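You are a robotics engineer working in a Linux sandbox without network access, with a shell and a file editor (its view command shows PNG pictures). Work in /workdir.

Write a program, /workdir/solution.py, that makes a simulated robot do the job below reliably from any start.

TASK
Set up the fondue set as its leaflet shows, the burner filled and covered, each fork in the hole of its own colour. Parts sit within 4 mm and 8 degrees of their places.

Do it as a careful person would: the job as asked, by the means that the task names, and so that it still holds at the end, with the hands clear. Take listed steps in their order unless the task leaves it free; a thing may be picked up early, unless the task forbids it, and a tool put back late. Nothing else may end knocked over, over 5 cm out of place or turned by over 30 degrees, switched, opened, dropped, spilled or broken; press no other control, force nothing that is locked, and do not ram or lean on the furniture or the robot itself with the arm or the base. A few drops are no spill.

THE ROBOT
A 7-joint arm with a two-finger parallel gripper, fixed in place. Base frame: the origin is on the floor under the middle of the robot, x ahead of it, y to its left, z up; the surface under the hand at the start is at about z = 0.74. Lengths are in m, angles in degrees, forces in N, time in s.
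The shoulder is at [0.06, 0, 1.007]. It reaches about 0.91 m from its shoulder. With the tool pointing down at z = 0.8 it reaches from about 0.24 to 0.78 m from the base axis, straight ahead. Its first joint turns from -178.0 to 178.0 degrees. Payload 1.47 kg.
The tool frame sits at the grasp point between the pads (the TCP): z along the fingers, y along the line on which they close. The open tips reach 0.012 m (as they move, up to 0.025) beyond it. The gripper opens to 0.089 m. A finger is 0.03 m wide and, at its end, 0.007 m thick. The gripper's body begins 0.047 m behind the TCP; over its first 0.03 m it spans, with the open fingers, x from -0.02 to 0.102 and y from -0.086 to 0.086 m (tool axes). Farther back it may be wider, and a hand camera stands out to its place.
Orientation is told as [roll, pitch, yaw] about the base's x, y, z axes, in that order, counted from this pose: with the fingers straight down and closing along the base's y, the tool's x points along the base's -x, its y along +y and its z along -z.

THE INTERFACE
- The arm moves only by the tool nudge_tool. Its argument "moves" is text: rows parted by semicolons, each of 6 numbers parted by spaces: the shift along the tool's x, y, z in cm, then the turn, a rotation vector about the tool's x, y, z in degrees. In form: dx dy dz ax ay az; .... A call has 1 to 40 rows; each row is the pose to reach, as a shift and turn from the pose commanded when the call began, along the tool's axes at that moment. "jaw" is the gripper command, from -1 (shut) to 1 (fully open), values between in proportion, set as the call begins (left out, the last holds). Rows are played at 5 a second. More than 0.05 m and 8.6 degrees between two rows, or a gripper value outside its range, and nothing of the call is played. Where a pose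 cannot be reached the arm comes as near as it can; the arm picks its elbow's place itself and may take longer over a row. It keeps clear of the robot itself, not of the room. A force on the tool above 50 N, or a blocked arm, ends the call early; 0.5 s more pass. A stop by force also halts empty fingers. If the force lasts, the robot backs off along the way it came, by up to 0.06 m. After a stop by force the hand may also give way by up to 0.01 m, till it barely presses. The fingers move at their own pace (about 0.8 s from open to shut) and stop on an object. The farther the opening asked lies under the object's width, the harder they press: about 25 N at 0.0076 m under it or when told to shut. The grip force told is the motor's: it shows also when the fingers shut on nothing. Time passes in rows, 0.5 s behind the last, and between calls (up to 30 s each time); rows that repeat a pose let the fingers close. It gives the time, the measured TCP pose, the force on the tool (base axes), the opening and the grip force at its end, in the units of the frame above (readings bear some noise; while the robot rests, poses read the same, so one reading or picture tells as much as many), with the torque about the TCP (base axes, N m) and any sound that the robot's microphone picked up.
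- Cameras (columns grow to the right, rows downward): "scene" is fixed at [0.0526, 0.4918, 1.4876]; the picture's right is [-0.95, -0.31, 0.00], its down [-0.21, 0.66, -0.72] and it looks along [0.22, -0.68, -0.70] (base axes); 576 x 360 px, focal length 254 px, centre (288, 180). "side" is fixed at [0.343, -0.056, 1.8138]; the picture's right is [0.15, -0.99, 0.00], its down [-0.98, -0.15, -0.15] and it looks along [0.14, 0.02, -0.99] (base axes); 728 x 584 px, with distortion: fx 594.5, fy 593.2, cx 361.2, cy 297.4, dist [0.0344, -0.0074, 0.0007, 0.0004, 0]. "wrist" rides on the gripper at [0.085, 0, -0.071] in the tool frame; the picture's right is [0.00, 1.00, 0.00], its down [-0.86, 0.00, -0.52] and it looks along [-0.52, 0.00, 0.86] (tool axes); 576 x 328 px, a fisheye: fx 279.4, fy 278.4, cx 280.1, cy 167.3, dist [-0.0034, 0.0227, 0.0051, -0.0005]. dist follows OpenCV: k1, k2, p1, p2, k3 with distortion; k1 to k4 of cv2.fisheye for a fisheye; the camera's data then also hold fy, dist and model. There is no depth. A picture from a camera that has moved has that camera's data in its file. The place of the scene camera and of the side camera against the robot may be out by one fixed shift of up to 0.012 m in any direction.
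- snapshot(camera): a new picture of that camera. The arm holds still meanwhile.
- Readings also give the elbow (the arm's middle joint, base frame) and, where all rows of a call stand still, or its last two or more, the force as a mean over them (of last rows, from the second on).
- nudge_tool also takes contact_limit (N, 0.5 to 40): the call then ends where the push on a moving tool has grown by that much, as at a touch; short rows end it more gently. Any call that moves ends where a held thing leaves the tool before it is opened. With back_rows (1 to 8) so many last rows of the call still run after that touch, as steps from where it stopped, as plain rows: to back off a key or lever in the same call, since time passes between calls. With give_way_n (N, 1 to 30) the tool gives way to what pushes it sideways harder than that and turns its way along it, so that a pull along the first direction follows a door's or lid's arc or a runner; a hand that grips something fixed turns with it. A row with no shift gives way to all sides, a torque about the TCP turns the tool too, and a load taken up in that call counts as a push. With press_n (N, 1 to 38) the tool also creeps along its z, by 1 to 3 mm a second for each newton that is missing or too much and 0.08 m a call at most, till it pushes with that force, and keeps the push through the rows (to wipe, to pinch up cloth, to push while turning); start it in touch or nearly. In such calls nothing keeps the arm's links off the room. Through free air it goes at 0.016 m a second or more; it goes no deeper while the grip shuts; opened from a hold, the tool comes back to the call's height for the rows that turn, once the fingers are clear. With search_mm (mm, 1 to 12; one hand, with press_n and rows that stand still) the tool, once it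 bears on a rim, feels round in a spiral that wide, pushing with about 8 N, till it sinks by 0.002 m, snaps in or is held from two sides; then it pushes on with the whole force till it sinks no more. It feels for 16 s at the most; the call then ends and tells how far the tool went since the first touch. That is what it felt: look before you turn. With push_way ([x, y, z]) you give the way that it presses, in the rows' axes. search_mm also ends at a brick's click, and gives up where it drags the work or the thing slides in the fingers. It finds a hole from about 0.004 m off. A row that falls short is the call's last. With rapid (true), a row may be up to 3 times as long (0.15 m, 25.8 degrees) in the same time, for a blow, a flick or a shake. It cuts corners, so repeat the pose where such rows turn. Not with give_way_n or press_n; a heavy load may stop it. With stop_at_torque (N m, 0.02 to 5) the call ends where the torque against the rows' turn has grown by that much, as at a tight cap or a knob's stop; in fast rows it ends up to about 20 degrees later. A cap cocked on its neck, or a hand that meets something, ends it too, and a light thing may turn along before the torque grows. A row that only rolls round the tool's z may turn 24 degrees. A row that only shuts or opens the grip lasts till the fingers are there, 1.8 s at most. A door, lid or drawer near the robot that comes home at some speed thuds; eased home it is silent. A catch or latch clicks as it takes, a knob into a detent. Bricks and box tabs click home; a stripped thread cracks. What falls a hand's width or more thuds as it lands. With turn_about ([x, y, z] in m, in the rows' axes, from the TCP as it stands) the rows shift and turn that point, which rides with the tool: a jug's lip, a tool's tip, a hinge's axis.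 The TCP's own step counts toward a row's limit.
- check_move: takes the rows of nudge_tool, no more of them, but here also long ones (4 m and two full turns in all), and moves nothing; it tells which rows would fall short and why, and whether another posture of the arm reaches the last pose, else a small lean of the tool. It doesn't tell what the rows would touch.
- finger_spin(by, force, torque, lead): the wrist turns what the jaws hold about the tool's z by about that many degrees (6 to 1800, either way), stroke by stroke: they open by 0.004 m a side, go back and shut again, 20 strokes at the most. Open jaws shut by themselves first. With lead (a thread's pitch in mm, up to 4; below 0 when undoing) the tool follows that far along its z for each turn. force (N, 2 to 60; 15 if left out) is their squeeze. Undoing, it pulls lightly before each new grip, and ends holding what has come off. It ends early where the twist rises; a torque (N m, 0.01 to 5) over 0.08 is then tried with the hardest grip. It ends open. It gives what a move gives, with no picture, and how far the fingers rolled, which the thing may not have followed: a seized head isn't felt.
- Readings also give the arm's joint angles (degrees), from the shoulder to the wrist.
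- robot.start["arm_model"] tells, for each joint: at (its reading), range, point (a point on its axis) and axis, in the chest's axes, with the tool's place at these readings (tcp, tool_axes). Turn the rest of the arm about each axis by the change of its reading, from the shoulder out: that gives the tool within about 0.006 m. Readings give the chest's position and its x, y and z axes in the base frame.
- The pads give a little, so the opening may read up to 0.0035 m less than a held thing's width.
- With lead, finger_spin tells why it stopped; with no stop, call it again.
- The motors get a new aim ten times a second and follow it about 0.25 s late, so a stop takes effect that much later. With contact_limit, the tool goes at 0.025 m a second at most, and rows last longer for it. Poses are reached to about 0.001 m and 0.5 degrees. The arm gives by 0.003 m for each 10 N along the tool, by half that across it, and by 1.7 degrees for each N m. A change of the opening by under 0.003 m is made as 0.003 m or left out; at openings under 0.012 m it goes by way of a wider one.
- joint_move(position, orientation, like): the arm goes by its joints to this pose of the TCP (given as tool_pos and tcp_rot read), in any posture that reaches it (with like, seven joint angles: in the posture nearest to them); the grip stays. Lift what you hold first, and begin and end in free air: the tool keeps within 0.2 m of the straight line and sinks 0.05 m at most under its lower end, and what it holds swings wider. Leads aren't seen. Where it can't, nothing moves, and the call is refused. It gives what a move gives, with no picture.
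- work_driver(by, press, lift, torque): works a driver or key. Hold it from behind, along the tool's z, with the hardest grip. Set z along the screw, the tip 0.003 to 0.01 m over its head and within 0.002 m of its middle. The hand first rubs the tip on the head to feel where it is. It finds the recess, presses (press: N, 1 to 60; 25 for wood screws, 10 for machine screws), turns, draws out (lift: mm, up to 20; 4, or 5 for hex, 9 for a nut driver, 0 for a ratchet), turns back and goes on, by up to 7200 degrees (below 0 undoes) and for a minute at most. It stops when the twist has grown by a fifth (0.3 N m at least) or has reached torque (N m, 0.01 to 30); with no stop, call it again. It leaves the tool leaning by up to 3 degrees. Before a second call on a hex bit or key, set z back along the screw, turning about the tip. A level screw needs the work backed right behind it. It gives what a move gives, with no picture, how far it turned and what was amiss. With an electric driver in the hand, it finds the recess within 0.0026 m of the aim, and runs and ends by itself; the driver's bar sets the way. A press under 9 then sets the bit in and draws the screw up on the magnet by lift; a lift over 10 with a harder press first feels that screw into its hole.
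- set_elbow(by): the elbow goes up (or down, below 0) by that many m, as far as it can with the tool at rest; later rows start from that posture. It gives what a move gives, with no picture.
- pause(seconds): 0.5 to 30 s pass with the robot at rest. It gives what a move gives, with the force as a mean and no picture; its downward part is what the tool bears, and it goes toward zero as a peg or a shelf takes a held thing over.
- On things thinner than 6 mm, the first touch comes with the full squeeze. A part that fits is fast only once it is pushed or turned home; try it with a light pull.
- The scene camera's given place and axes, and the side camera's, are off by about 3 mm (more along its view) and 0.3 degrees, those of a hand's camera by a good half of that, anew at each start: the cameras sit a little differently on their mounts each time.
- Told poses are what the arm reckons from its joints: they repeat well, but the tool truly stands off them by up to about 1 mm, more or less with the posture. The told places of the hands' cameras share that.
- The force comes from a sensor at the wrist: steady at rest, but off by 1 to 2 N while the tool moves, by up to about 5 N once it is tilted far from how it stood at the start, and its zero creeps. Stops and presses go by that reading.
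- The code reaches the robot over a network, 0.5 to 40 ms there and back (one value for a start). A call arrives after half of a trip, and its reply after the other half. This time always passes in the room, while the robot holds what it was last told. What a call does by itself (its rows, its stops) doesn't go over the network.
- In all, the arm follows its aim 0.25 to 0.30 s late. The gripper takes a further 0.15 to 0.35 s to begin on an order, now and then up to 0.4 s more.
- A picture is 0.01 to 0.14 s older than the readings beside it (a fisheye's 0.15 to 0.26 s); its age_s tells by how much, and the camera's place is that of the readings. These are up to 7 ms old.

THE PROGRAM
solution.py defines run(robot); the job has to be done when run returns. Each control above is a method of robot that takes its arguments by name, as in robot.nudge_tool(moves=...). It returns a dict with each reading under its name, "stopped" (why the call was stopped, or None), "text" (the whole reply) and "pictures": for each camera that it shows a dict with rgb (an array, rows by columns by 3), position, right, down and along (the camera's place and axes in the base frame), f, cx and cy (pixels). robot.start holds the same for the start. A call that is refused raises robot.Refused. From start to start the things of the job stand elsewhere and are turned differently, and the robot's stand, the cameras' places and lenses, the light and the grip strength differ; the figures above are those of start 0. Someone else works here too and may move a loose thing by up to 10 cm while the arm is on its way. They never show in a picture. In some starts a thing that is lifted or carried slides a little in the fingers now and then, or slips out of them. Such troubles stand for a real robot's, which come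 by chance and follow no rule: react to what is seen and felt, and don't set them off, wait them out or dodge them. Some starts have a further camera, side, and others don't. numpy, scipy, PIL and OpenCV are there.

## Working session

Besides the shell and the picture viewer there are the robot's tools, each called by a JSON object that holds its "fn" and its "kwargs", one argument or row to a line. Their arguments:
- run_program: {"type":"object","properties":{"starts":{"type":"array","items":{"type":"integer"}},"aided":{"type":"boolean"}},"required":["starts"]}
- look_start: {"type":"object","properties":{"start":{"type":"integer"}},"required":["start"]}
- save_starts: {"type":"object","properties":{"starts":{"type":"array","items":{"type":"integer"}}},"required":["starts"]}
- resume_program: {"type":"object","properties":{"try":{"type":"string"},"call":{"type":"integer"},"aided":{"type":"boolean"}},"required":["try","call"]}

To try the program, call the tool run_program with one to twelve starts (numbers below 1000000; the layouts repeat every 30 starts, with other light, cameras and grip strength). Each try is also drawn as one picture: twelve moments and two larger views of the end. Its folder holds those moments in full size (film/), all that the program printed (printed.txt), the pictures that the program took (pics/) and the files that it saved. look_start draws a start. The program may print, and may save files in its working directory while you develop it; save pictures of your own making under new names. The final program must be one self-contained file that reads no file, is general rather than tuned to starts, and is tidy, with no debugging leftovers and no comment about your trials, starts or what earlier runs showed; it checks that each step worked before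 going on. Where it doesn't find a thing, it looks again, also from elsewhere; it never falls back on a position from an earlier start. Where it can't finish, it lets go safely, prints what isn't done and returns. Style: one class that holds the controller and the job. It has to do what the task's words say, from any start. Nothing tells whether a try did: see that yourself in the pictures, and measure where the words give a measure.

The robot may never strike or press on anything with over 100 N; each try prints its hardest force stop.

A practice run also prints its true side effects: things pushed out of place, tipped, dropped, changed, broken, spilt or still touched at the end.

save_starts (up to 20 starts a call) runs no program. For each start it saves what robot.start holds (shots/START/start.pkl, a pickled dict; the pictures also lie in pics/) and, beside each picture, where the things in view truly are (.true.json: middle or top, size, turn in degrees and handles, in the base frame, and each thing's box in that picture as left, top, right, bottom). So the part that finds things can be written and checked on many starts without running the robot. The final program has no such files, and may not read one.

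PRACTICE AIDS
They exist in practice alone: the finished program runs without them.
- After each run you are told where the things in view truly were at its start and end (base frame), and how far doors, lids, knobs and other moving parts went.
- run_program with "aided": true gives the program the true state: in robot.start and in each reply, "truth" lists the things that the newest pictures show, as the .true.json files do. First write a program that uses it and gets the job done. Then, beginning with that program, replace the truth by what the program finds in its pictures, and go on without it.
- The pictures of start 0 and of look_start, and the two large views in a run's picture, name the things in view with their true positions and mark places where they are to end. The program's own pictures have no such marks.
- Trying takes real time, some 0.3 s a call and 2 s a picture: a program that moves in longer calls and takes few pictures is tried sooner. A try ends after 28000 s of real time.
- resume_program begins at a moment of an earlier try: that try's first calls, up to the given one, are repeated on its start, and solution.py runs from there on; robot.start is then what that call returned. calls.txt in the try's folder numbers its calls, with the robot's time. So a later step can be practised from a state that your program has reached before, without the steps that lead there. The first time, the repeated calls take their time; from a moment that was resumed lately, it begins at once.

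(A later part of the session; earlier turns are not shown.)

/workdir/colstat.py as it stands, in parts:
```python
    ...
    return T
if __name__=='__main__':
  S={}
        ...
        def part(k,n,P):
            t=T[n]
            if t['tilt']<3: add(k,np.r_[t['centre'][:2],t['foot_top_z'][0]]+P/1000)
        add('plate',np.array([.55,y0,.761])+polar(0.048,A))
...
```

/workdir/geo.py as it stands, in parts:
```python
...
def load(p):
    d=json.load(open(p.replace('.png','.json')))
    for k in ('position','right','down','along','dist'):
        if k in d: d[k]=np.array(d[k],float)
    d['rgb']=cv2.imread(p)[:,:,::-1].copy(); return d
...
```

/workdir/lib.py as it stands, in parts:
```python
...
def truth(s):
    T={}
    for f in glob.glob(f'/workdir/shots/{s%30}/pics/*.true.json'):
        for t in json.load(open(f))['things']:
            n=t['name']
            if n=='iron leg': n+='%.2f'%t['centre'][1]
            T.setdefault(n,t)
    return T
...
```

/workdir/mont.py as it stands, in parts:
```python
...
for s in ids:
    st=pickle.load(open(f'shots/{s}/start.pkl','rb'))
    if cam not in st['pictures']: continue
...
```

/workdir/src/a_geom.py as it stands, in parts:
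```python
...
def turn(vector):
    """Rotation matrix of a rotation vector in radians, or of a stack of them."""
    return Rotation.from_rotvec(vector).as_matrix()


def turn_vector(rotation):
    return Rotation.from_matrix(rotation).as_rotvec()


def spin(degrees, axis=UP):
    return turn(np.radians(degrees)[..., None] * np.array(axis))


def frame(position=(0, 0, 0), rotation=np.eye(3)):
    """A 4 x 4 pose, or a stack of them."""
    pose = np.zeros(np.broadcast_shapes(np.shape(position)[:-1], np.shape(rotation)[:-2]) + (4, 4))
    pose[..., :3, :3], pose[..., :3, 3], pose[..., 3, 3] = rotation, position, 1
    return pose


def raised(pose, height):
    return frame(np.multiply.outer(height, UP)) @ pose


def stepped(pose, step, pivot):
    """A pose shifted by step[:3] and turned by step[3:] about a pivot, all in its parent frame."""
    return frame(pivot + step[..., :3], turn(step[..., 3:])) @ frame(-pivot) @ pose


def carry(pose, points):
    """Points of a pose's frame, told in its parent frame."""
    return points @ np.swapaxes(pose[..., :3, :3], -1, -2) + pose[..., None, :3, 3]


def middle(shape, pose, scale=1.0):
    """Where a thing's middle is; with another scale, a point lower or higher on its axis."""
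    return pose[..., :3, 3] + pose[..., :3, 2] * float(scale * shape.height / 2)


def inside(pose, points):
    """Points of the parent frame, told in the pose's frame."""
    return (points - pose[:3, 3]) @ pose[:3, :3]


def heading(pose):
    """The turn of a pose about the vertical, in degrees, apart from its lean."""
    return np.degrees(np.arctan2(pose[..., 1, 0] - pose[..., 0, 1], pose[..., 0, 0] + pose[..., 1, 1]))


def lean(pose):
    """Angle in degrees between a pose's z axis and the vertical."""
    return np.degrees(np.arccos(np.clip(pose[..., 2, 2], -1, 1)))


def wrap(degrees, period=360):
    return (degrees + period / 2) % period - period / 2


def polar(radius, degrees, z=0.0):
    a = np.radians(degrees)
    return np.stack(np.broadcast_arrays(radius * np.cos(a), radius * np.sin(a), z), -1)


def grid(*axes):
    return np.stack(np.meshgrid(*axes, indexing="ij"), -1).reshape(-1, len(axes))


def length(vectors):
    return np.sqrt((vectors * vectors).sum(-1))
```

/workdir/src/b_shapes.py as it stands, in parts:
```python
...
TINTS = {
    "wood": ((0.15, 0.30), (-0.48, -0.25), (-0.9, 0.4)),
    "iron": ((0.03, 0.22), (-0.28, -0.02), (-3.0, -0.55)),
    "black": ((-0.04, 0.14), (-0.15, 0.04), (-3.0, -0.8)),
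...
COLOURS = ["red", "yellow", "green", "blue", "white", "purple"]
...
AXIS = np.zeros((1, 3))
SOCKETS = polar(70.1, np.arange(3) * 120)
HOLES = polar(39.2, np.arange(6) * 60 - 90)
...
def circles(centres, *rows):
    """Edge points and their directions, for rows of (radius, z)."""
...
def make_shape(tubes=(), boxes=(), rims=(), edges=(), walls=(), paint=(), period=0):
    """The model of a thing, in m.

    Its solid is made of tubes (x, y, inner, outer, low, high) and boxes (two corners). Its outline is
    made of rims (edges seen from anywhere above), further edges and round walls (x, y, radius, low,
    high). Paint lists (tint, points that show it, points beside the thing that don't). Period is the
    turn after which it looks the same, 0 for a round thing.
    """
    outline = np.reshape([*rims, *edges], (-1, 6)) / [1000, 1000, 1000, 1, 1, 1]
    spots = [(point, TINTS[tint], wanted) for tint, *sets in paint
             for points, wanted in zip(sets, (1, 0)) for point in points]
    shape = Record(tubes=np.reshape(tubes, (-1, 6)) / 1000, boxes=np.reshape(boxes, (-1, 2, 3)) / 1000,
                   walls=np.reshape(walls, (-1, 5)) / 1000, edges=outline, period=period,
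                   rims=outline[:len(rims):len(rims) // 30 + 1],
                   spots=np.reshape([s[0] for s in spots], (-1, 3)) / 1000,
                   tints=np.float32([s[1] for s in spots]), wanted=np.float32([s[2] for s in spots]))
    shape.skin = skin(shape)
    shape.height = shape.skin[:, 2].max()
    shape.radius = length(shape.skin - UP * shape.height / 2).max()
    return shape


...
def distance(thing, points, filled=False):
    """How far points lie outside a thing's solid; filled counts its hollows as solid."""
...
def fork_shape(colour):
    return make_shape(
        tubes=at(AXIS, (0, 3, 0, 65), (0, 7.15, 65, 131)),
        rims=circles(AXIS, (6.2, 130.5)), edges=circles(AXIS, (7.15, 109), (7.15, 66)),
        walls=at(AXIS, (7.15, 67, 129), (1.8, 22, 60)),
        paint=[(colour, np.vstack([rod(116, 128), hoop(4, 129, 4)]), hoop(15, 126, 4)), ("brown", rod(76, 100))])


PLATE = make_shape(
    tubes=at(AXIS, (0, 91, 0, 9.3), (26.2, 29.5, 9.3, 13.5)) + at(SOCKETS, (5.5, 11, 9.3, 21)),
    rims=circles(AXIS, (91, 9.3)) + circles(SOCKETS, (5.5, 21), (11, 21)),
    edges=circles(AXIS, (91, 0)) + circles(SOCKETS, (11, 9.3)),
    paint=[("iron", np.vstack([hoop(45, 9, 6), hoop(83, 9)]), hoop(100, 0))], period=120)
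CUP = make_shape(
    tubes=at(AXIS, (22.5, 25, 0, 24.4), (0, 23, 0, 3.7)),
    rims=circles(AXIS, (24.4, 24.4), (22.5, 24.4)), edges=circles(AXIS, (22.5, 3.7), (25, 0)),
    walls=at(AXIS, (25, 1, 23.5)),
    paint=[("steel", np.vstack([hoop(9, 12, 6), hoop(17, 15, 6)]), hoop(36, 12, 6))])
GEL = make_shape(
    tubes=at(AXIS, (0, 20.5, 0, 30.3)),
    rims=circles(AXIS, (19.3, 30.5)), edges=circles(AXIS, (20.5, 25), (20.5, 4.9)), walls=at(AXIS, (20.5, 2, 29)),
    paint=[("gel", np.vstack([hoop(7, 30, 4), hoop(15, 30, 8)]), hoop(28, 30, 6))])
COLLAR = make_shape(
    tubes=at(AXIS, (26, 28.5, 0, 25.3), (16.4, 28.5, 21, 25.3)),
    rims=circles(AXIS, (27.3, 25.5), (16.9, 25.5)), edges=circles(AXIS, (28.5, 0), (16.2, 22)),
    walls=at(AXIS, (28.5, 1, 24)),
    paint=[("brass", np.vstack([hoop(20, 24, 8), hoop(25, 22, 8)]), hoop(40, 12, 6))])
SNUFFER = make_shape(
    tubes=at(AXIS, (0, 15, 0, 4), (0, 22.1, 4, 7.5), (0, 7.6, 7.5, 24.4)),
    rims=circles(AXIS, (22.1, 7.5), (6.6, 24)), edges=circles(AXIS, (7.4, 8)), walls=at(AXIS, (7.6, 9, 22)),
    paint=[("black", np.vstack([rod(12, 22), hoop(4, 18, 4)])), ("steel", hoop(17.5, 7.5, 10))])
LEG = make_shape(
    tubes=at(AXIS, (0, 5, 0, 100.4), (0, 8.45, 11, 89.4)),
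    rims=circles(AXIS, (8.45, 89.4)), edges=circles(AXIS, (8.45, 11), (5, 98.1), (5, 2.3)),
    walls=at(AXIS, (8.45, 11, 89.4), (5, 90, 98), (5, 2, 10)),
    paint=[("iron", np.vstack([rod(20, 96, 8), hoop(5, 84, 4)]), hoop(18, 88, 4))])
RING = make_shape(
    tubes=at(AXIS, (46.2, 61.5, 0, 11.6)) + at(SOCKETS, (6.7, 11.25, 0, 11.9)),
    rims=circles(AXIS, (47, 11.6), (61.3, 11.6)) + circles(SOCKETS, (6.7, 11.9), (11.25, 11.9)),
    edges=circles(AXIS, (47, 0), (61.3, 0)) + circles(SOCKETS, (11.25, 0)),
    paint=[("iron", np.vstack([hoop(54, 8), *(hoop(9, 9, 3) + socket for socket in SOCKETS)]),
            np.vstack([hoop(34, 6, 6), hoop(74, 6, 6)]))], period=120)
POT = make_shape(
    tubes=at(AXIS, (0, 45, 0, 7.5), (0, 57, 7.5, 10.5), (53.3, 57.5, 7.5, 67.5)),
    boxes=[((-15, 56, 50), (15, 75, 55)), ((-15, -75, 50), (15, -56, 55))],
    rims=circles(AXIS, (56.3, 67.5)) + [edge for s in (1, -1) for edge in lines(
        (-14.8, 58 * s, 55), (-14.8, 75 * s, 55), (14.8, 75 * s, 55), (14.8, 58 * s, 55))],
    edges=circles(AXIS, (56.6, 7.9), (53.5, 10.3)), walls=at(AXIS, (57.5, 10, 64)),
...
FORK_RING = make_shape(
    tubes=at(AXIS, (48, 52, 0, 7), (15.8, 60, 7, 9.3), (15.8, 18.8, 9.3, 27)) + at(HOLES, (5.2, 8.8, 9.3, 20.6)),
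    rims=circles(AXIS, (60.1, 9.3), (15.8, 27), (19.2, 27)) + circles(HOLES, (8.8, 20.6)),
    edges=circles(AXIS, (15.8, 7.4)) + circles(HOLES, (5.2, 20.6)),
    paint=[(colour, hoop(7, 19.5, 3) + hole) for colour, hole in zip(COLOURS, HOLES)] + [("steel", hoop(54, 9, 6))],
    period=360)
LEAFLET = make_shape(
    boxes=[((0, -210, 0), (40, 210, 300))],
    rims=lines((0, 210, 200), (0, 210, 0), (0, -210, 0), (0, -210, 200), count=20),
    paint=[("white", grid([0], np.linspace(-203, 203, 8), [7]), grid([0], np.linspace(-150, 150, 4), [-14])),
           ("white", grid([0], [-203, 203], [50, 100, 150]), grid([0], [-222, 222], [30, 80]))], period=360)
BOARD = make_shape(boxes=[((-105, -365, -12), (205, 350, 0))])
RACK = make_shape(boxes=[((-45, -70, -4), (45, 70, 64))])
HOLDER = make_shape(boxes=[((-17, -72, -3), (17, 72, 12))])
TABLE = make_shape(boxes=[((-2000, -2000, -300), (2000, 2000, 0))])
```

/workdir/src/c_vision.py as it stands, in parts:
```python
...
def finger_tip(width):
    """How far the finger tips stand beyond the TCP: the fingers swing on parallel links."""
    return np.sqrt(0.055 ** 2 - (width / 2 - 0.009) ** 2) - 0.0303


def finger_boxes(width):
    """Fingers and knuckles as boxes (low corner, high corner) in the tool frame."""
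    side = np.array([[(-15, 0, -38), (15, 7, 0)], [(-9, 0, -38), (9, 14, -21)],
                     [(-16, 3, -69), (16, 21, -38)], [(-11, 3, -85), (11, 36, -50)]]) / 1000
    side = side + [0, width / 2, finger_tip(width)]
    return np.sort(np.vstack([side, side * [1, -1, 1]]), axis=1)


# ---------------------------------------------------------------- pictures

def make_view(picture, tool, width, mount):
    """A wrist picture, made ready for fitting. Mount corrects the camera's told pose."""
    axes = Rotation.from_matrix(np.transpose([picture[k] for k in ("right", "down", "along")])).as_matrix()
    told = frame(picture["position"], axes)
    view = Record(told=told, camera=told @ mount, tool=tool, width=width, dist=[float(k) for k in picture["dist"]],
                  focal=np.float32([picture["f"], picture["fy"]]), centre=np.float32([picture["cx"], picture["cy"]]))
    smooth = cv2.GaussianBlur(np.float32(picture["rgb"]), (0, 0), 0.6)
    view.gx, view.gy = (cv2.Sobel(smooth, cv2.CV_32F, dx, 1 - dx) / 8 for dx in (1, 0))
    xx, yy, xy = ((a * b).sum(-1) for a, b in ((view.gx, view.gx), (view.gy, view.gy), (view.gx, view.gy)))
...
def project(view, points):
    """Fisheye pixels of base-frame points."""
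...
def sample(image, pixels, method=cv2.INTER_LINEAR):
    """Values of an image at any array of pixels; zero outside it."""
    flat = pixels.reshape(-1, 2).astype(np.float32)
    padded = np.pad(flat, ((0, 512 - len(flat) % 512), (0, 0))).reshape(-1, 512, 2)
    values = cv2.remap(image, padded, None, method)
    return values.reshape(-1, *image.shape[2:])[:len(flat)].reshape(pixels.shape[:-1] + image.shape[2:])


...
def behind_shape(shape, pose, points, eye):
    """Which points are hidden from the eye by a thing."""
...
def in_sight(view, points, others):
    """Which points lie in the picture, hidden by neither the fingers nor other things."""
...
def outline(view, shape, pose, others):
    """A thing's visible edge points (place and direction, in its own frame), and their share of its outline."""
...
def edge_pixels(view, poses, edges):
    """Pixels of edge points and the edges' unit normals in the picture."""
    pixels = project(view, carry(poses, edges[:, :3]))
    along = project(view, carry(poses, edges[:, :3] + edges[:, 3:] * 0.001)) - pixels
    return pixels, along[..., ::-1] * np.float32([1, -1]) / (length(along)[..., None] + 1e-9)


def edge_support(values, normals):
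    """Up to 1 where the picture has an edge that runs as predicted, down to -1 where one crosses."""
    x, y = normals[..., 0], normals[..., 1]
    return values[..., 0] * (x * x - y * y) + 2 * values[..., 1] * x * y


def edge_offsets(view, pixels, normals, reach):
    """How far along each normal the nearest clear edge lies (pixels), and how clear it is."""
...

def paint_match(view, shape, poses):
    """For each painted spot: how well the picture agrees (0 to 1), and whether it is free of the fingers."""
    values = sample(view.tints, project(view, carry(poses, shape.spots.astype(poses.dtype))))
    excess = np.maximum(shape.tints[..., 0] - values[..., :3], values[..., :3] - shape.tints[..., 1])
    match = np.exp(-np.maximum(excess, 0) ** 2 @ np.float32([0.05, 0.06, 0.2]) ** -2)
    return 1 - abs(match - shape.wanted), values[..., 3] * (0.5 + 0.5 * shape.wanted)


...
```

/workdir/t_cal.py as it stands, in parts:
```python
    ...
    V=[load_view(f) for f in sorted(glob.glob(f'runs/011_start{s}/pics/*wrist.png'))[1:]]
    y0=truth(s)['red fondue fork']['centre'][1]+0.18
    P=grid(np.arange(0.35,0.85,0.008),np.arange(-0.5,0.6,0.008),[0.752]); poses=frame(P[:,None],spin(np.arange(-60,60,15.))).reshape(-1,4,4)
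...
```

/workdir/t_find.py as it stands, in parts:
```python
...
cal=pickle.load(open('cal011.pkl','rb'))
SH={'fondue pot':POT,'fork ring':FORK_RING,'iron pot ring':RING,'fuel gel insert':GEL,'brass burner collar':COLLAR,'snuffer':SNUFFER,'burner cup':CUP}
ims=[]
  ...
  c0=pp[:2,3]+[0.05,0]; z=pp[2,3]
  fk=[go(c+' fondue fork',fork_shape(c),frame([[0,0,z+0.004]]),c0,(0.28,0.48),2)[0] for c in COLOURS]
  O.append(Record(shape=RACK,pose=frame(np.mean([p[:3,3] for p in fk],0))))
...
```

View /workdir/v/m.png

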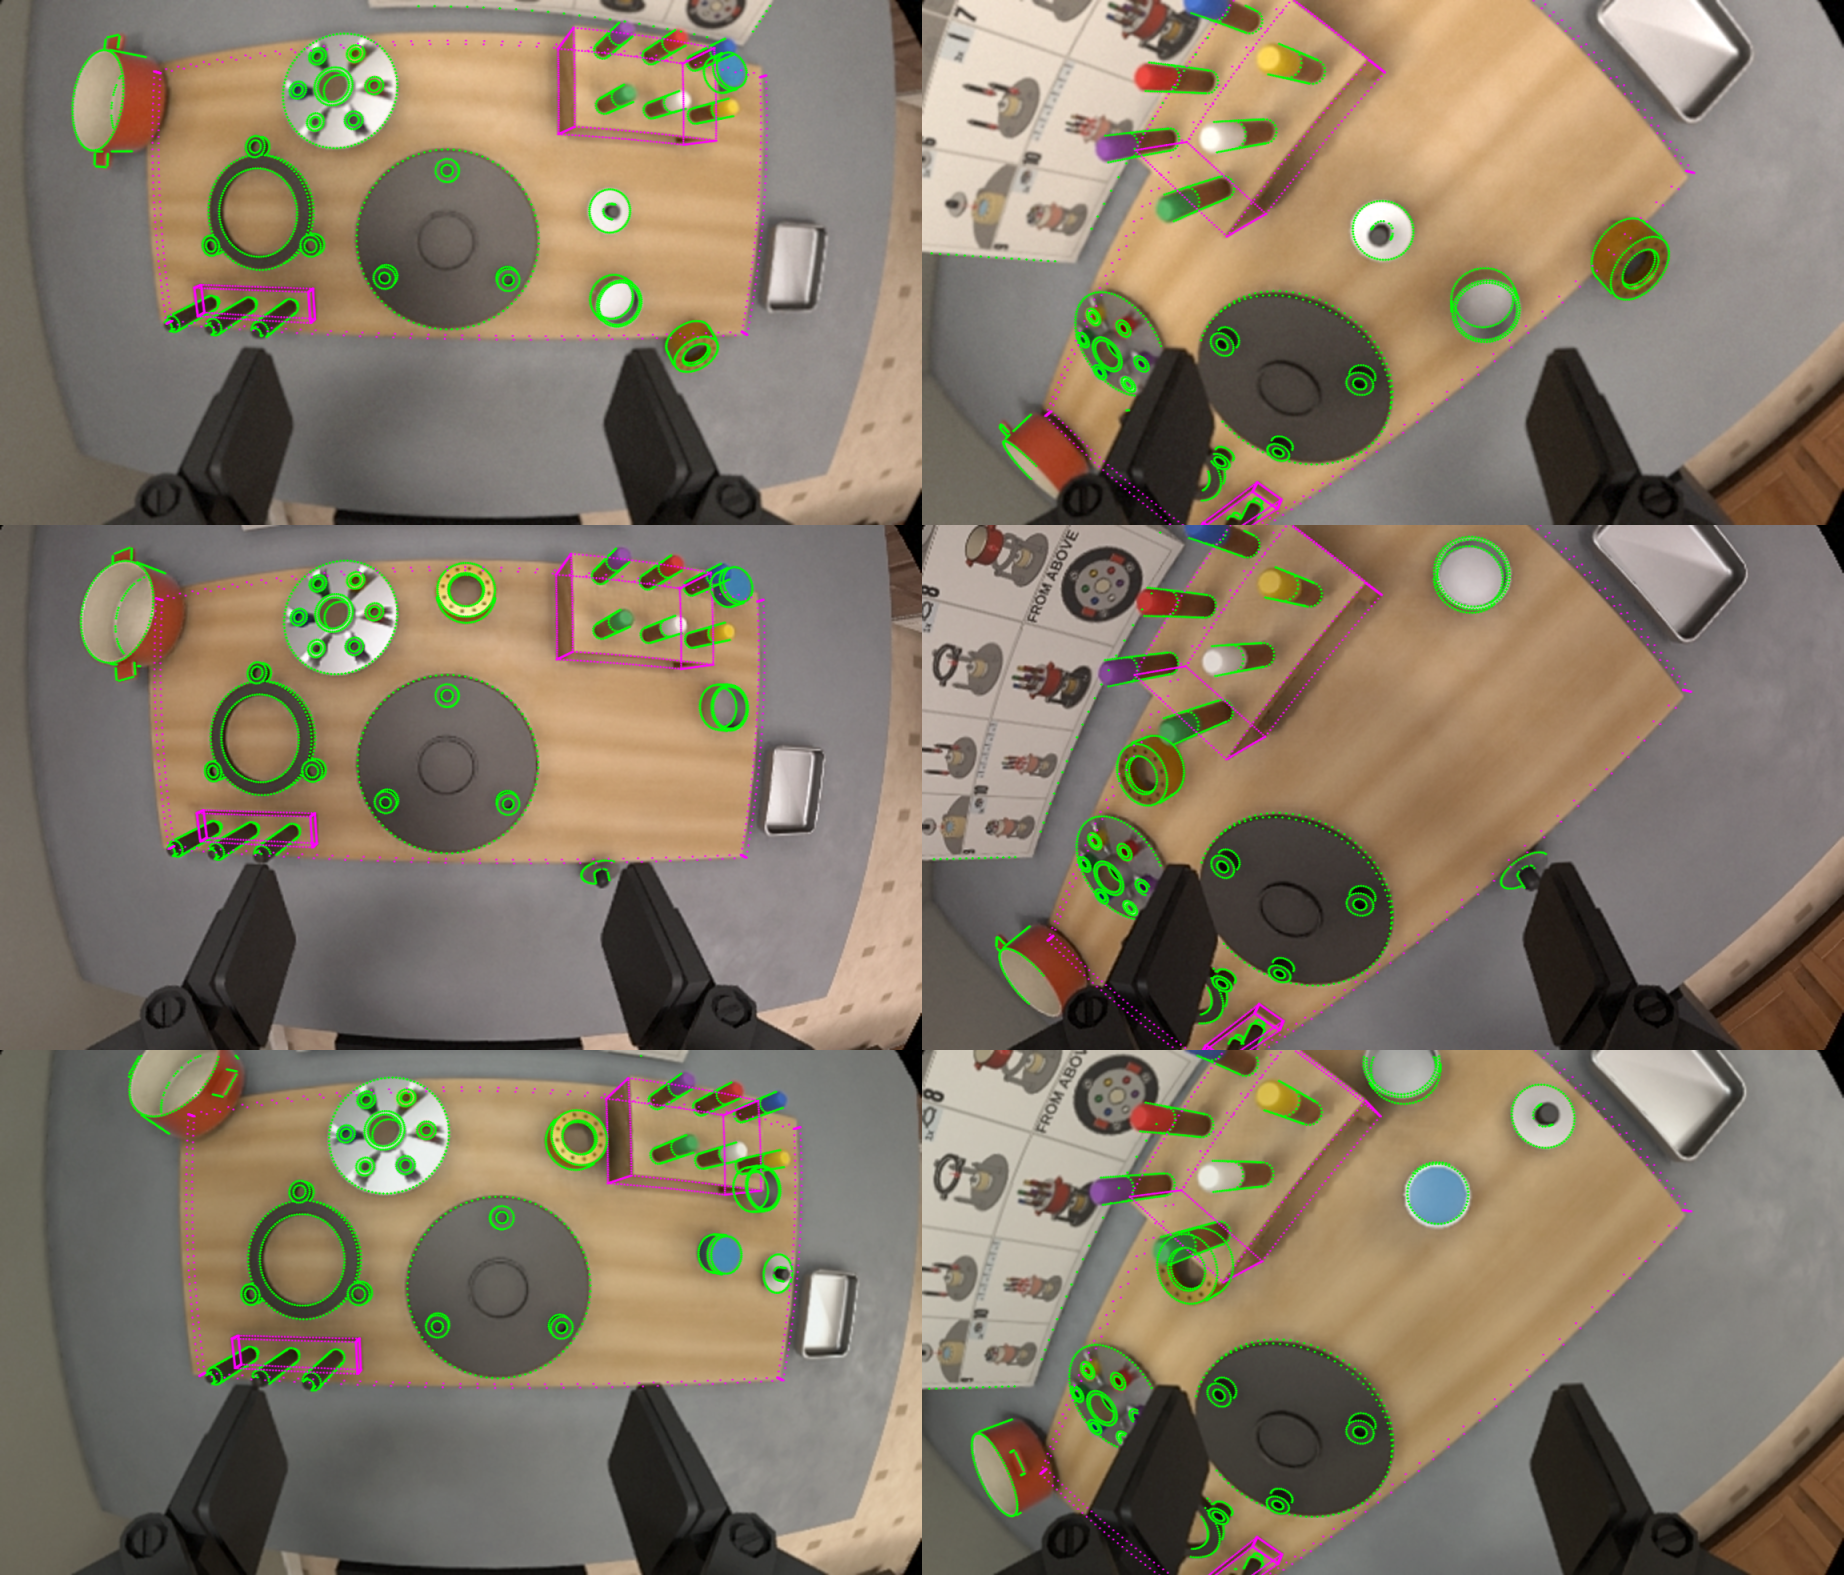

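```bash
cd /workdir && python - <<'E'
import pickle,numpy as np
np.set_printoptions(precision=3,suppress=True)
st=pickle.load(open('shots/0/start.pkl','rb')); print(st.keys()); m=st['arm_model']; print({k:np.array(v) if not isinstance(v,str) else v for k,v in m.items()}); print({k:v for k,v in st['pictures']['wrist'].items() if k!='rgb'})
E
grep -n -i "stop\|left\|touch" runs/009_start10/calls.txt | head -5; sed -n 1,6p runs/009_start10/calls.txt | cut -c1-200; grep -rh "stopped\|leaves\|left the" runs/00[89]_start10/printed.txt | head
```

```text
dict_keys(['stopped', 'text', 't', 'tool_pos', 'tcp_rot', 'ft_force', 'wrist_torque', 'width', 'grasp_force', 'joint angles', 'elbow', 'chest position', 'chest axes', 'pictures', 'arm_model'])
{'at': array([-42.34, -15.69,  24.15, 123.  ,   6.76,  71.44, 158.83]), 'range': array([[-175.,  175.],
       [-116.,  118.],
       [-175.,  175.],
       [  -3.,  181.],
       [-175.,  175.],
       [ -95.,  178.],
       [-175.,  175.]]), 'point': array([[ 0.06 ,  0.   ,  0.   ],
       [ 0.06 ,  0.   ,  0.   ],
       [ 0.001,  0.053,  0.282],
       [ 0.05 ,  0.038,  0.295],
       [ 0.379, -0.079,  0.259],
       [ 0.379, -0.079,  0.259],
       [ 0.45 , -0.107,  0.162]]), 'axis': array([[ 0.   ,  0.   ,  1.   ],
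       [ 0.674,  0.739,  0.   ],
       [-0.2  ,  0.182,  0.963],
       [ 0.324,  0.94 , -0.111],
       [ 0.884, -0.342, -0.317],
       [ 0.361,  0.933,  0.001],
       [ 0.001,  0.001, -1.   ]]), 'slides': array([False, False, False, False, False, False, False]), 'tcp': array([ 0.45 , -0.106,  0.013]), 'tool_axes': array([[-1.   , -0.   , -0.001],
       [-0.   ,  1.   ,  0.001],
       [ 0.001,  0.001, -1.   ]])}
{'position': array([ 0.366, -0.106,  1.091]), 'right': array([-0.001,  1.   ,  0.001]), 'down': array([0.855, 0.001, 0.518]), 'along': array([ 0.518,  0.002, -0.855]), 'f': 279.4, 'cx': 280.1, 'cy': 167.3, 'fy': 278.4, 'dist': array([-0.003,  0.023,  0.005, -0.001]), 'model': 'fisheye', 'age_s': 0.202}
1 3.1 s joint_move
2 3.1 s snapshot
3 5.5 s joint_move
4 5.5 s snapshot
5 9.7 s joint_move
6 11.7 s nudge_tool
  touch dz [-0.0002  0.0004 -0.0005] [0.1, -0.3, 0.1] stopped in row 30: the force on the tool changed by as much as was asked; the commanded pose now lies on the row's line, as far along as the tool got
  touch dz [ 0.0004  0.0004 -0.001 ] [-0.2, -0.5, 0.7] stopped in row 32: the force on the tool changed by as much as was asked; the commanded pose now lies on the row's line, as far along as the tool got
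  touch dz [ 0.0007  0.0003 -0.0014] [0.1, 0.0, 0.3] stopped in row 16: the force on the tool changed by as much as was asked; the commanded pose now lies on the row's line, as far along as the tool got
```

```bash
cd /workdir && python - <<'E'
s=open('src/c_vision.py').read()
i=s.index("def paint_match")
s=s[:i]+'''def paint_match(view, shape, poses, seen=None):
    """How well the colours agree (0 to 1) on and beside a thing, and the share of its spots in sight."""
    values = sample(view.tints, project(view, carry(poses, shape.spots.astype(poses.dtype))))
    excess = np.maximum(shape.tints[..., 0] - values[..., :3], values[..., :3] - shape.tints[..., 1])
    match = np.exp(-np.maximum(excess, 0) ** 2 @ np.float32([0.05, 0.06, 0.2]) ** -2)
    seen = values[..., 3] if seen is None else seen
    on, beside = ((((match * seen) @ spots) + 0.25) / (seen @ spots + 0.5) for spots in (shape.own, 1 - shape.own))
    return on, 1 - 0.6 * beside, seen @ shape.own / shape.own.sum()


def nearness(view, points):
    """How much a view counts for things at these places."""
    return np.minimum(0.3 / length(points - view.camera[:3, 3]), 1.5) ** 3


def rate(shape, poses, views, others, outlines=None):
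    """A quick score for each of many poses: from the paint alone, or also from each view's outline."""
    poses = np.float32(poses)
    tops, total, weight = middle(shape, poses, 1.7), np.zeros(len(poses)), np.zeros(len(poses))
    for i, view in enumerate(views):
        live = np.flatnonzero((weight < 1) | (total > 0.2 * weight))
        if shape.radius < 0.1 and len(poses) > 2000:
            live = live[sample(view.frame, project(view, tops[live])) > 0.5]
            for rack in (other for other in others if other.shape is RACK):
                live = live[~behind_shape(RACK, rack.pose, tops[live], view.camera[:3, 3])]
        for some in np.array_split(live, len(live) // 4000 + 1):
            score, contrast, share = paint_match(view, shape, poses[some])
            if outlines:
                pixels, normals = edge_pixels(view, poses[some], np.float32(outlines[i]))
                values = sample(view.soft_edges, pixels)
                support = (edge_support(values, normals) * values[..., 2]).sum(1) / (values[..., 2].sum(1) + 3)
                score = score * contrast * (0.4 + support)
            share = share ** 2 * nearness(view, tops[some])
            total[some] += score * share
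            weight[some] += share
    return total / (weight + 0.15)


def quality(shape, pose, views, others):
    """How well the views bear out a pose (0 to 1), and how many good views that rests on."""
    total = weight = 0
    for view in views:
        edges, share = outline(view, shape, pose, others)
        if share > 0.15:
            offsets, clear = edge_offsets(view, *edge_pixels(view, pose, edges), 2.5)
            paint = paint_match(view, shape, pose, in_sight(view, carry(pose, shape.spots), others))[0]
            share *= nearness(view, middle(shape, pose))
            total += share * paint * np.mean(clear * np.exp(-(offsets / 1.5) ** 2))
            weight += share
    return total / (weight + 0.05), weight


def adjust(shape, views, others, model, spread, reaches=(5, 4, 3, 2.5, 2, 2)):
    """The values, expected within their spread, for which model(values, view) puts a thing's outline on the edges."""
    x = np.zeros(len(spread))
    probes = np.vstack([x, 1e-3 * np.eye(len(x))])
    for reach in reaches:
        stiffness, pull = np.eye(len(x)), -x
        for view in views:
            poses = model((x + probes) * spread, view)
            edges, share = outline(view, shape, poses[0], others)
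            if share > 0.1:
                pixels, normals = edge_pixels(view, poses[0], edges)
                offsets, clear = edge_offsets(view, pixels, normals, reach)
                slopes = ((project(view, carry(poses[1:], edges[:, :3])) - pixels) * normals).sum(-1) * 1e3
                weighted = slopes * clear ** 2 / (1 + (offsets / (0.3 * reach)) ** 2) * 100 / (len(edges) + 100)
                stiffness, pull = stiffness + weighted @ slopes.T, pull + weighted @ offsets
        x = x + np.linalg.solve(stiffness, pull)
    return x * spread


def moved(shape, pose, steps, axes):
    """A thing's pose after steps (shift, turn about its middle) along some axes; round things keep their spin."""
    shift, swing, axis = steps[..., :3] @ axes.T, steps[..., 3:] @ axes.T, pose[..., :3, 2]
    if not shape.period:
        swing = swing - axis * (swing * axis).sum(-1, keepdims=True)
    return stepped(pose, np.concatenate([shift, swing], -1), middle(shape, pose))


def fit(shape, pose, views, others, spread, axes=np.eye(3)):
    """A thing's pose refined on the views' edges, free to step by about the spread."""
    step = adjust(shape, views, others, lambda steps, _: moved(shape, pose, steps, axes), np.array(spread))
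    return moved(shape, pose, step, axes)


def wander(shape, pose, views, others, spread, axes=np.eye(3)):
    """The best rated pose near a first guess, by a narrowing random search."""
    random, poses = np.random.default_rng(0), pose[None]
    outlines = [edges[::len(edges) // 60 + 1] for edges in (outline(v, shape, pose, others)[0] for v in views)]
    spread = np.minimum(spread, np.repeat([1, 0.007 / shape.radius], 3))
    for size in (1.5, 1.1, 0.8, 0.55, 0.35, 0.2):
        steps = random.normal(size=(1000, 6)) * size * spread
        poses = np.vstack([poses, moved(shape, poses[np.arange(1000) % len(poses)], steps, axes)])
        poses = poses[np.argsort(-rate(shape, poses, views, others, outlines))[:25]]
    return poses[0]


def settle(shape, pose, views, others, likely, possible, axes=np.eye(3)):
    """The best fit near a guess, and its quality: within the likely spread, unless the wider one fits clearly better."""
    near = fit(shape, pose, views, others, likely, axes)
    far = fit(shape, wander(shape, pose, views, others, possible, axes), views, others, possible, axes)
    near_mark, far_mark = (quality(shape, candidate, views, others)[0] for candidate in (near, far))
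    apart = max(length(middle(shape, near, end) - middle(shape, far, end)) for end in (0, 2))
    apart = max(apart, length(near[:3, 2] - far[:3, 2]) * shape.radius)
    return (far, far_mark) if far_mark > near_mark * (1.08 if apart > 0.002 else 1.3) else (near, near_mark)


def search(shape, poses, views, others, count):
    """The likeliest places of a thing among many guesses, as (pose, quality), best first."""
    for other in others:
        poses = poses[distance(other, middle(shape, poses, 0.8), filled=True) > 0.004]
    scores = rate(shape, poses, views, others)
    poses = poses[scores >= 0.65 * scores.max(initial=0)]
    scores, found = rate(shape, poses, views, others, [shape.rims] * len(views)), []
    while len(found) < count and scores.max(initial=0) > 0.1:
        guess = poses[scores.argmax()]
        scores[length(middle(shape, poses) - middle(shape, guess)) < min(shape.radius, 0.025)] = 0
        best = sorted(views, key=lambda v: -outline(v, shape, guess, others)[1] * nearness(v, guess[:3, 3]))[:5]
        found.append(settle(shape, wander(shape, guess, best, others, LEVEL), best, others, LEVEL, FREE))
    return sorted(found, key=lambda item: -item[1])
'''
s=s.replace('''# ---------------------------------------------------------------- pictures
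''','''# ---------------------------------------------------------------- pictures

# How far a thing may be from where it is thought to be: shifts in m, then turns in radians.
LEVEL = (0.004, 0.004, 0, 0, 0, 0.1)
FREE = (0.004, 0.004, 0.004, 0.2, 0.2, 0.1)
STEADY = (0.0006, 0.0006, 0, 0, 0, 0.006)
GRIPPED = (0.0007, 0.0005, 0.0007, 0.02, 0.01, 0.01)
SLID = (0.005, 0.0005, 0.005, 0.02, 0.15, 0.02)

''')
open('src/c_vision.py','w').write(s)
s=open('src/b_shapes.py').read()
s=s.replace("wanted=np.float32","own=np.float32").replace("TINTS[tint], wanted)","TINTS[tint], own)").replace("for points, wanted in","for points, own in")
s=s.replace("((-105, -365, -12), (205, 350, 0))","((-105, -360, -12), (215, 360, 0))")
s=s.replace('''    "wood": ((0.15, 0.30), (-0.48, -0.25), (-0.9, 0.4)),\n''','')
s=s.replace("rims=circles(AXIS, (8.45, 89.4)), edges=circles(AXIS, (8.45, 11), (5, 98.1), (5, 2.3)),","rims=circles(AXIS, (8.45, 89.4), (5, 98.1)), edges=circles(AXIS, (8.45, 11), (5, 2.3)),")
open('src/b_shapes.py','w').write(s)
E
cat > src/d_plan.py <<'E'


# ---------------------------------------------------------------- reach and clearance

BODY = np.array([[(-22, -55, -100), (22, 55, -50)], [(-40, -40, -200), (40, 40, -75)],
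                 [(30, -20, -125), (70, 20, -85)], [(66, -22, -110), (106, 22, -50)]]) / 1000
AMPLE = 0.03


def hand_points(width):
    """Points on the faces of the hand, in the tool frame; the parts behind the fingers get a wider berth."""
    points = []
    for i, box in enumerate([*finger_boxes(width), *BODY]):
        berth, spacing = (0.006, 0.022) if i >= 8 else (0.002, 0.013) if i % 4 > 1 else (0, 0.0065)
        low, high = box[0] - berth, box[1] + berth
        lattice = grid(*(np.linspace(a, b, int(np.ceil((b - a) / spacing - 0.2)) + 1) for a, b in zip(low, high)))
        points.append(lattice[(np.isclose(lattice, low) | np.isclose(lattice, high)).any(1)])
    return np.vstack(points)


def clearance(poses, points, things, ample=AMPLE):
    """For each pose, the least distance from the points that ride on it to the things, up to ample."""
    flat, gaps = np.float32(poses).reshape(-1, 4, 4), []
    bounds = [carry(thing.pose, thing.shape.skin) for thing in things]
    for some in np.array_split(flat, len(flat) // 400 + 1):
        world = carry(some, np.float32(points))
        low, high = world.min(1, initial=9), world.max(1, initial=-9)
        gap = np.full(world.shape[:2], ample, np.float32)
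        for thing, corners in zip(things, bounds):
            a, b = corners.min(0) - ample, corners.max(0) + ample
            rows = np.flatnonzero(((high > a) & (low < b)).all(1))
            i, j = np.nonzero(((world[rows] > a) & (world[rows] < b)).all(-1))
            gap[rows[i], j] = np.minimum(gap[rows[i], j], distance(thing, world[rows[i], j]))
        gaps.append(gap.min(1))
    return np.concatenate(gaps).reshape(poses.shape[:-2])


def bearing(poses):
    """The direction from the shoulder to these poses, in degrees."""
    return np.degrees(np.arctan2(poses[..., 1, 3], poses[..., 0, 3] - 0.06))


def arm_pose(arm, joints):
    """For rows of joint angles (radians): the tool's pose, and a point on each joint's axis and its direction."""
    link, pivots, axes = frame(np.zeros((len(joints), 3))), [], []
    for pivot, axis, angle in zip(arm.pivots, arm.axes, (joints - arm.rest).T):
        pivots.append(link[:, :3, :3] @ pivot + link[:, :3, 3])
        axes.append(link[:, :3, :3] @ axis)
        link = link @ frame(pivot, turn(np.outer(angle, axis))) @ frame(-pivot)
    return link @ arm.tool, np.stack(pivots, 1), np.stack(axes, 1)


def posture(arm, poses, things=(), roll=150):
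    """Joint angles (degrees) for tool poses with the elbow up, and whether each is in easy reach and clear of things."""
    goals = poses.reshape(-1, 4, 4)
    joints = np.tile([0, 0.5, 0, 1.7, 0, 1.2, 0], (len(goals), 1))
    joints[:, 0] = np.radians(bearing(goals))
    joints[:, 6] = np.radians(wrap(bearing(goals) - heading(goals[:, :3, :3] @ DOWN) + 180))
    live = np.arange(len(goals))
    for _ in range(20):
        tools, pivots, axes = arm_pose(arm, joints[live])
        miss = np.hstack([goals[live, :3, 3] - tools[:, :3, 3],
                          0.3 * turn_vector(goals[live, :3, :3] @ tools[:, :3, :3].transpose(0, 2, 1))])
        slopes = np.concatenate([np.cross(axes, tools[:, None, :3, 3] - pivots), 0.3 * axes], -1)
        slopes[:, 2] = 0
        step = (slopes @ np.linalg.solve(slopes.transpose(0, 2, 1) @ slopes + 1e-4 * np.eye(6), miss[..., None]))[..., 0]
        joints[live] += step * np.minimum(1, 0.4 / (abs(step).max(1, keepdims=True) + 1e-9))
        live = live[length(miss) > 0.001]
        if not len(live):
            break
    _, pivots, axes = arm_pose(arm, joints)
    joints = wrap(np.degrees(joints))
    fine = length(pivots[:, 4] - pivots[:, 0]) < 0.641
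    fine &= (abs(joints[:, 4]) < 100) & (joints[:, 5] > 12) & (joints[:, 5] < 160) & (abs(joints[:, 6]) < roll)
    fine[live] = False
    links = np.stack([pivots[:, 4] - back * axes[:, 4] for back in (0, 0.06, 0.12, 0.18, 0.24)]
                     + [pivots[:, 6], pivots[:, 6] - 0.09 * axes[:, 6]], 1)
    for thing in things:
        fine &= distance(thing, links).min(1) > 0.07
    return joints.reshape(poses.shape[:-2] + (7,)), fine.reshape(poses.shape[:-2])


def between(start, goal, twist=0.0, ease=1.0, step=0.025):
    """Poses from start to goal, in steps that one row may take, turning about the vertical by about twist degrees."""
    change = goal[:3, :3] @ start[:3, :3].T
    twist += wrap(heading(change) - twist)
    swing, shift = turn_vector(spin(-twist) @ change), goal[:3, 3] - start[:3, 3]
    turning = (abs(twist) + np.degrees(length(swing))) * max(ease, 1 / ease)
    t = np.linspace(0, 1, int(max(length(shift) / step, turning / 7.5)) + 2)
    s = t ** ease if ease >= 1 else 1 - (1 - t) ** (1 / ease)
    return frame(start[:3, 3] + np.outer(t, shift), spin(s * twist) @ turn(np.outer(s, swing)) @ start[:3, :3])


def hidden(point, tools, things):
    """Whether things stand between a point and the camera, for each of these tool poses."""
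    eyes = tools[:, :3, :3] @ [0.085, 0, -0.071] + tools[:, :3, 3]
    return sum(behind_shape(thing.shape, thing.pose, eyes, point) for thing in things) > np.zeros(len(tools))


# ---------------------------------------------------------------- the leaflet's steps

def make_part(name, shape, on, seat, depth, slack, width, top, tips, rim=0, openings=(20, 10), period=15):
    """A part to be set up, with sizes in mm.

    It goes on the part named on: its foot at the seat's x and y from that part and the seat's z above the
    board. It sinks in by depth and may be let go slack short of that; period is the turn that leaves it as
    good. It is gripped at its width, on its axis or at the radius rim, from its top down to one of tips,
    with the fingers open by one of openings more.
    """
    rows = grid(np.arange(0, 360, 15), [0, 10, -10, 20, -20, 30, -30, 42, -42, 55, -55], tips, sorted({rim, -rim}))
    azimuth, pitch, tip, radius = rows.T
    overlap = np.minimum(top - tip, 24)
    rotation = spin(azimuth - 90) @ DOWN @ spin(pitch, [0, 1, 0])
    pad = polar(radius, azimuth, tip + overlap / 2) / 1000
    ahead = overlap / 2000 * np.cos(np.radians(pitch)) - finger_tip(width / 1000)
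    return Record(name=name, shape=shape, on=on, seat=np.array(seat) / 1000, depth=depth / 1000, slack=slack / 1000,
                  width=width / 1000, openings=(width + np.array(openings)) / 1000, period=period,
                  grips=frame(pad + rotation[:, :, 2] * ahead[:, None], rotation),
                  grip_costs=0.07 * abs(pitch) + 0.003 * pitch ** 2 + 8 * abs(tip - tips[0]) / (top - tips[0]),
                  pose=None, since=0, sure=False, placed=False)


def make_parts():
    """The parts in the order of the leaflet; of the forks, those that stand farthest from the rack go first."""
    parts = [make_part("burner cup", CUP, "plate", (0, 0, 9), 4.5, 2.2, 49.5, 24, (7, 10, 14)),
             make_part("fuel gel", GEL, "burner cup", (0, 0, 13), 21, 7, 41, 30, (17.5, 20)),
             make_part("collar", COLLAR, "burner cup", (0, 0, 22), 22, 4, 57, 25, (4, 8, 13)),
             make_part("snuffer", SNUFFER, "collar", (0, 0, 43), 4.5, 2.2, 15.5, 24, (10.5, 13, 16))]
    parts += [make_part(f"leg {i + 1}", LEG, "plate", socket + [0, 0, 10], 11, 4, 16.8, 89, (62, 50))
              for i, socket in enumerate(SOCKETS[[0, 2, 1]])]
    parts += [make_part("pot ring", RING, "plate", (0, 0, 99), 12, 4.5, 16, 11.6, (1.8, 3.5), rim=54, period=120),
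              make_part("pot", POT, "pot ring", (0, 0, 104), 8, 3.5, 4.4, 67, (40, 48), rim=55.4, period=180),
              make_part("fork ring", FORK_RING, "pot", (0, 0, 164), 8, 3.5, 37, 27, (11.5, 14, 17), openings=(6.5,),
                        period=360)]
    for i in (3, 4, 2, 5, 1, 0):
        parts.append(make_part(COLOURS[i] + " fork", fork_shape(COLOURS[i]), "fork ring", HOLES[i] + [0, 0, 117],
                               68, 8, 14.3, 131, (104, 92), openings=(14, 9), period=180))
    return parts
E
cat > src/e_job.py <<'E'


# ---------------------------------------------------------------- the job

TABLE_Z = 0.74
FOUND = 0.4

# Where to look for an overview: x and y from the plate, distance, the hand's yaw and its outward tilt.
SURVEY = [(0, 0, 0.30, 180, 20), (0, 0, 0.28, 90, 0), (0.11, 0.29, 0.34, 130, 20), (0.09, 0.27, 0.34, 220, 20),
          (0, 0, 0.28, 270, 0), (0.13, -0.11, 0.34, 250, 15), (0, 0, 0.28, 180, -10),
          (-0.03, -0.23, 0.30, 180, 10), (0.13, -0.26, 0.34, 100, 15)]


class FondueJob:
    """The controller and the job. A step that goes wrong raises RuntimeError, and its part is tried again."""

    def __init__(self, robot):
        start, model = robot.start, robot.start["arm_model"]
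        chest = frame(start["chest position"], np.transpose(start["chest axes"]))
        axes = np.array(model["axis"]) @ chest[:3, :3].T
        self.robot = robot
        self.arm = Record(rest=np.radians(model["at"]), pivots=carry(chest, np.array(model["point"])),
                          axes=axes / length(axes)[:, None],
                          tool=chest @ frame(model["tcp"], np.transpose(model["tool_axes"])))
        self.parts = {part.name: part for part in make_parts()}
        self.plate = Record(shape=PLATE, pose=None)
        self.floors, self.furniture, self.views = [], [], []
        self.mount = np.eye(4)
        self.held = self.in_hand = None
        self.read(start)

    # ------------------------------------------------------------ moving

    def read(self, reply):
        rotation = Rotation.from_euler("xyz", reply["tcp_rot"], degrees=True).as_matrix() @ DOWN
        self.tool, self.width, self.joints = frame(reply["tool_pos"], rotation), reply["width"], reply["joint angles"]
        if self.held:
            self.held.pose = self.tool @ self.in_hand
        return reply

    def play(self, poses, **options):
        """Moves the tool through poses in one call; tells why that stopped early, if it did."""
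        steps = np.linalg.inv(self.tool) @ np.array(poses)
        rows = np.hstack([100 * steps[:, :3, 3], np.degrees(turn_vector(steps[:, :3, :3]))])
        moves = "; ".join(" ".join(f"{value:.4f}" for value in row) for row in rows)
        stopped = self.read(self.robot.nudge_tool(moves=moves, **options))["stopped"]
        if self.held and (self.width < 0.6 * self.held.width or "left" in (stopped or "")):
            self.held = None
            raise RuntimeError("it slipped out of the fingers")
        return stopped

    def follow(self, poses):
        """Moves through free air along poses, the first of which is where the tool is."""
        for some in np.array_split(poses[1:], (len(poses) + 19) // 21):
            stopped = self.play(some)
            if stopped:
                raise RuntimeError(f"a move was {stopped}")

    def move(self, goal, step=0.025):
        self.follow(between(self.tool, goal, step=step))

    def steady(self, goal):
        """Takes out what a move left over, and comes to rest."""
        self.move(goal, step=0.01)
        self.play([self.tool] * 2)

    def feel(self, goal):
        """Moves slowly straight to a goal, but only up to a touch; tells how far from it the tool stopped."""
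        far = length(goal[:3, 3] - self.tool[:3, 3])
        self.play(between(self.tool, goal, step=max(0.001, far / 38))[1:], contact_limit=4)
        return length(goal[:3, 3] - self.tool[:3, 3])

    def set_jaw(self, width):
        for _ in range(3):
            self.play([self.tool] * 3, jaw=float(np.clip(width / 0.0445 - 1, -1, 1)))
            if not width or abs(self.width - width) < 0.003:
                break

    def lift_elbow(self, drift):
        """Brings the elbow back over the line of the arm, which is the posture that moves are planned for."""
        if abs(self.joints[2]) > drift:
            self.read(self.robot.set_elbow(by=0.1))

    def things(self, *but):
        """All that is known to stand on the table."""
        things = [self.plate, *self.furniture, *self.parts.values()]
        return [thing for thing in things if thing.pose is not None and not any(thing is b for b in but)]

    def route(self, goal):
        """The lowest clear way to a goal: the poses of its straight stretch, to and from which the tool goes vertically."""
        things, points = self.things(self.held), hand_points(self.width)
        if self.held:
            points = np.vstack([points, carry(self.in_hand, self.held.shape.skin)])
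        twist = bearing(goal) - bearing(self.tool) - posture(self.arm, goal)[0][6] + self.joints[6]
        levels = np.arange(0, 0.3, 0.015)
        ends = grid(range(len(levels)), range(len(levels)))
        ends = ends[np.argsort(ends.sum(1) + 0.1 * abs(ends[:, 0] - ends[:, 1]), kind="stable")]
        for margin in (0.016, 0.008):
            for ease in (1, 2, 0.5):
                line = between(self.tool, goal, twist, ease)
                poses = raised(line, levels[:, None])
                free = clearance(poses, points, things + self.floors, margin + 0.001) > margin
                free &= posture(self.arm, poses, things, roll=174)[1]
                free[0, 0] |= margin < 0.01 and free[0, 1]
                rise = np.linspace(*ends.T, len(line)).T
                good = (free[np.int32(rise + 0.2), range(len(line))] & free[np.int32(rise + 0.8), range(len(line))]).all(1)
                if good.any():
                    return raised(line, rise[good.argmax()] * levels[1])
        raise RuntimeError("there is no clear way")

    def travel(self, goal):
        stretch = self.route(goal)
        if stretch[0, 2, 3] > self.tool[2, 3] + 0.001:
            self.move(stretch[0], step=0.015)
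        self.follow(stretch)
        if stretch[-1, 2, 3] > goal[2, 3] + 0.001:
            self.move(goal, step=0.02)

    # ------------------------------------------------------------ seeing

    def look(self):
        self.play([self.tool] * 2)
        picture = self.robot.snapshot(camera="wrist")["pictures"]["wrist"]
        view = make_view(picture, self.tool, self.width, self.mount)
        if not self.held:
            self.views.append(view)
        return view

    def viewpoint(self, point, far, yaw, tilt):
        """A tool pose that shows a point clear of the fingers, as near as can be to the yaw and outward tilt asked."""
        yaws, tilts, fars = grid(yaw + np.arange(-180, 180, 20), tilt + np.array([0, 10, 20, 30]), [far, far + 0.06]).T
        rotations = spin(tilts, polar(1, bearing(frame(point)) - 90)) @ spin(yaws) @ DOWN
        sights = [0.085, 0, -0.071] + np.outer(fars, [-0.36, 0, 0.933])
        tools = frame(point - (rotations @ sights[..., None])[..., 0], rotations)
        costs = abs(yaws - yaw) + 1.5 * (tilts - tilt) + 800 * (fars - far)
        costs += 150 * hidden(point + 0.015 * UP, tools, [t for t in self.things() if distance(t, point, True) > 0.01])
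        fine = posture(self.arm, tools, self.things())[1] & (clearance(tools, hand_points(self.width), self.things()) > 0.02)
        if not fine.any():
            raise RuntimeError("there is no place to look from")
        return tools[fine][costs[fine].argmin()]

    def look_at(self, point, far, yaw, tilt=0):
        self.travel(self.viewpoint(point, far, yaw, tilt))
        self.lift_elbow(12)
        return self.look()

    def find_plate(self):
        """Finds the base plate, which stands fast on the board, from high above."""
        for y in (0.05, -0.25, 0.35):
            goal = self.viewpoint(np.array([0.6, y, TABLE_Z]), 0.46, 180, 20)
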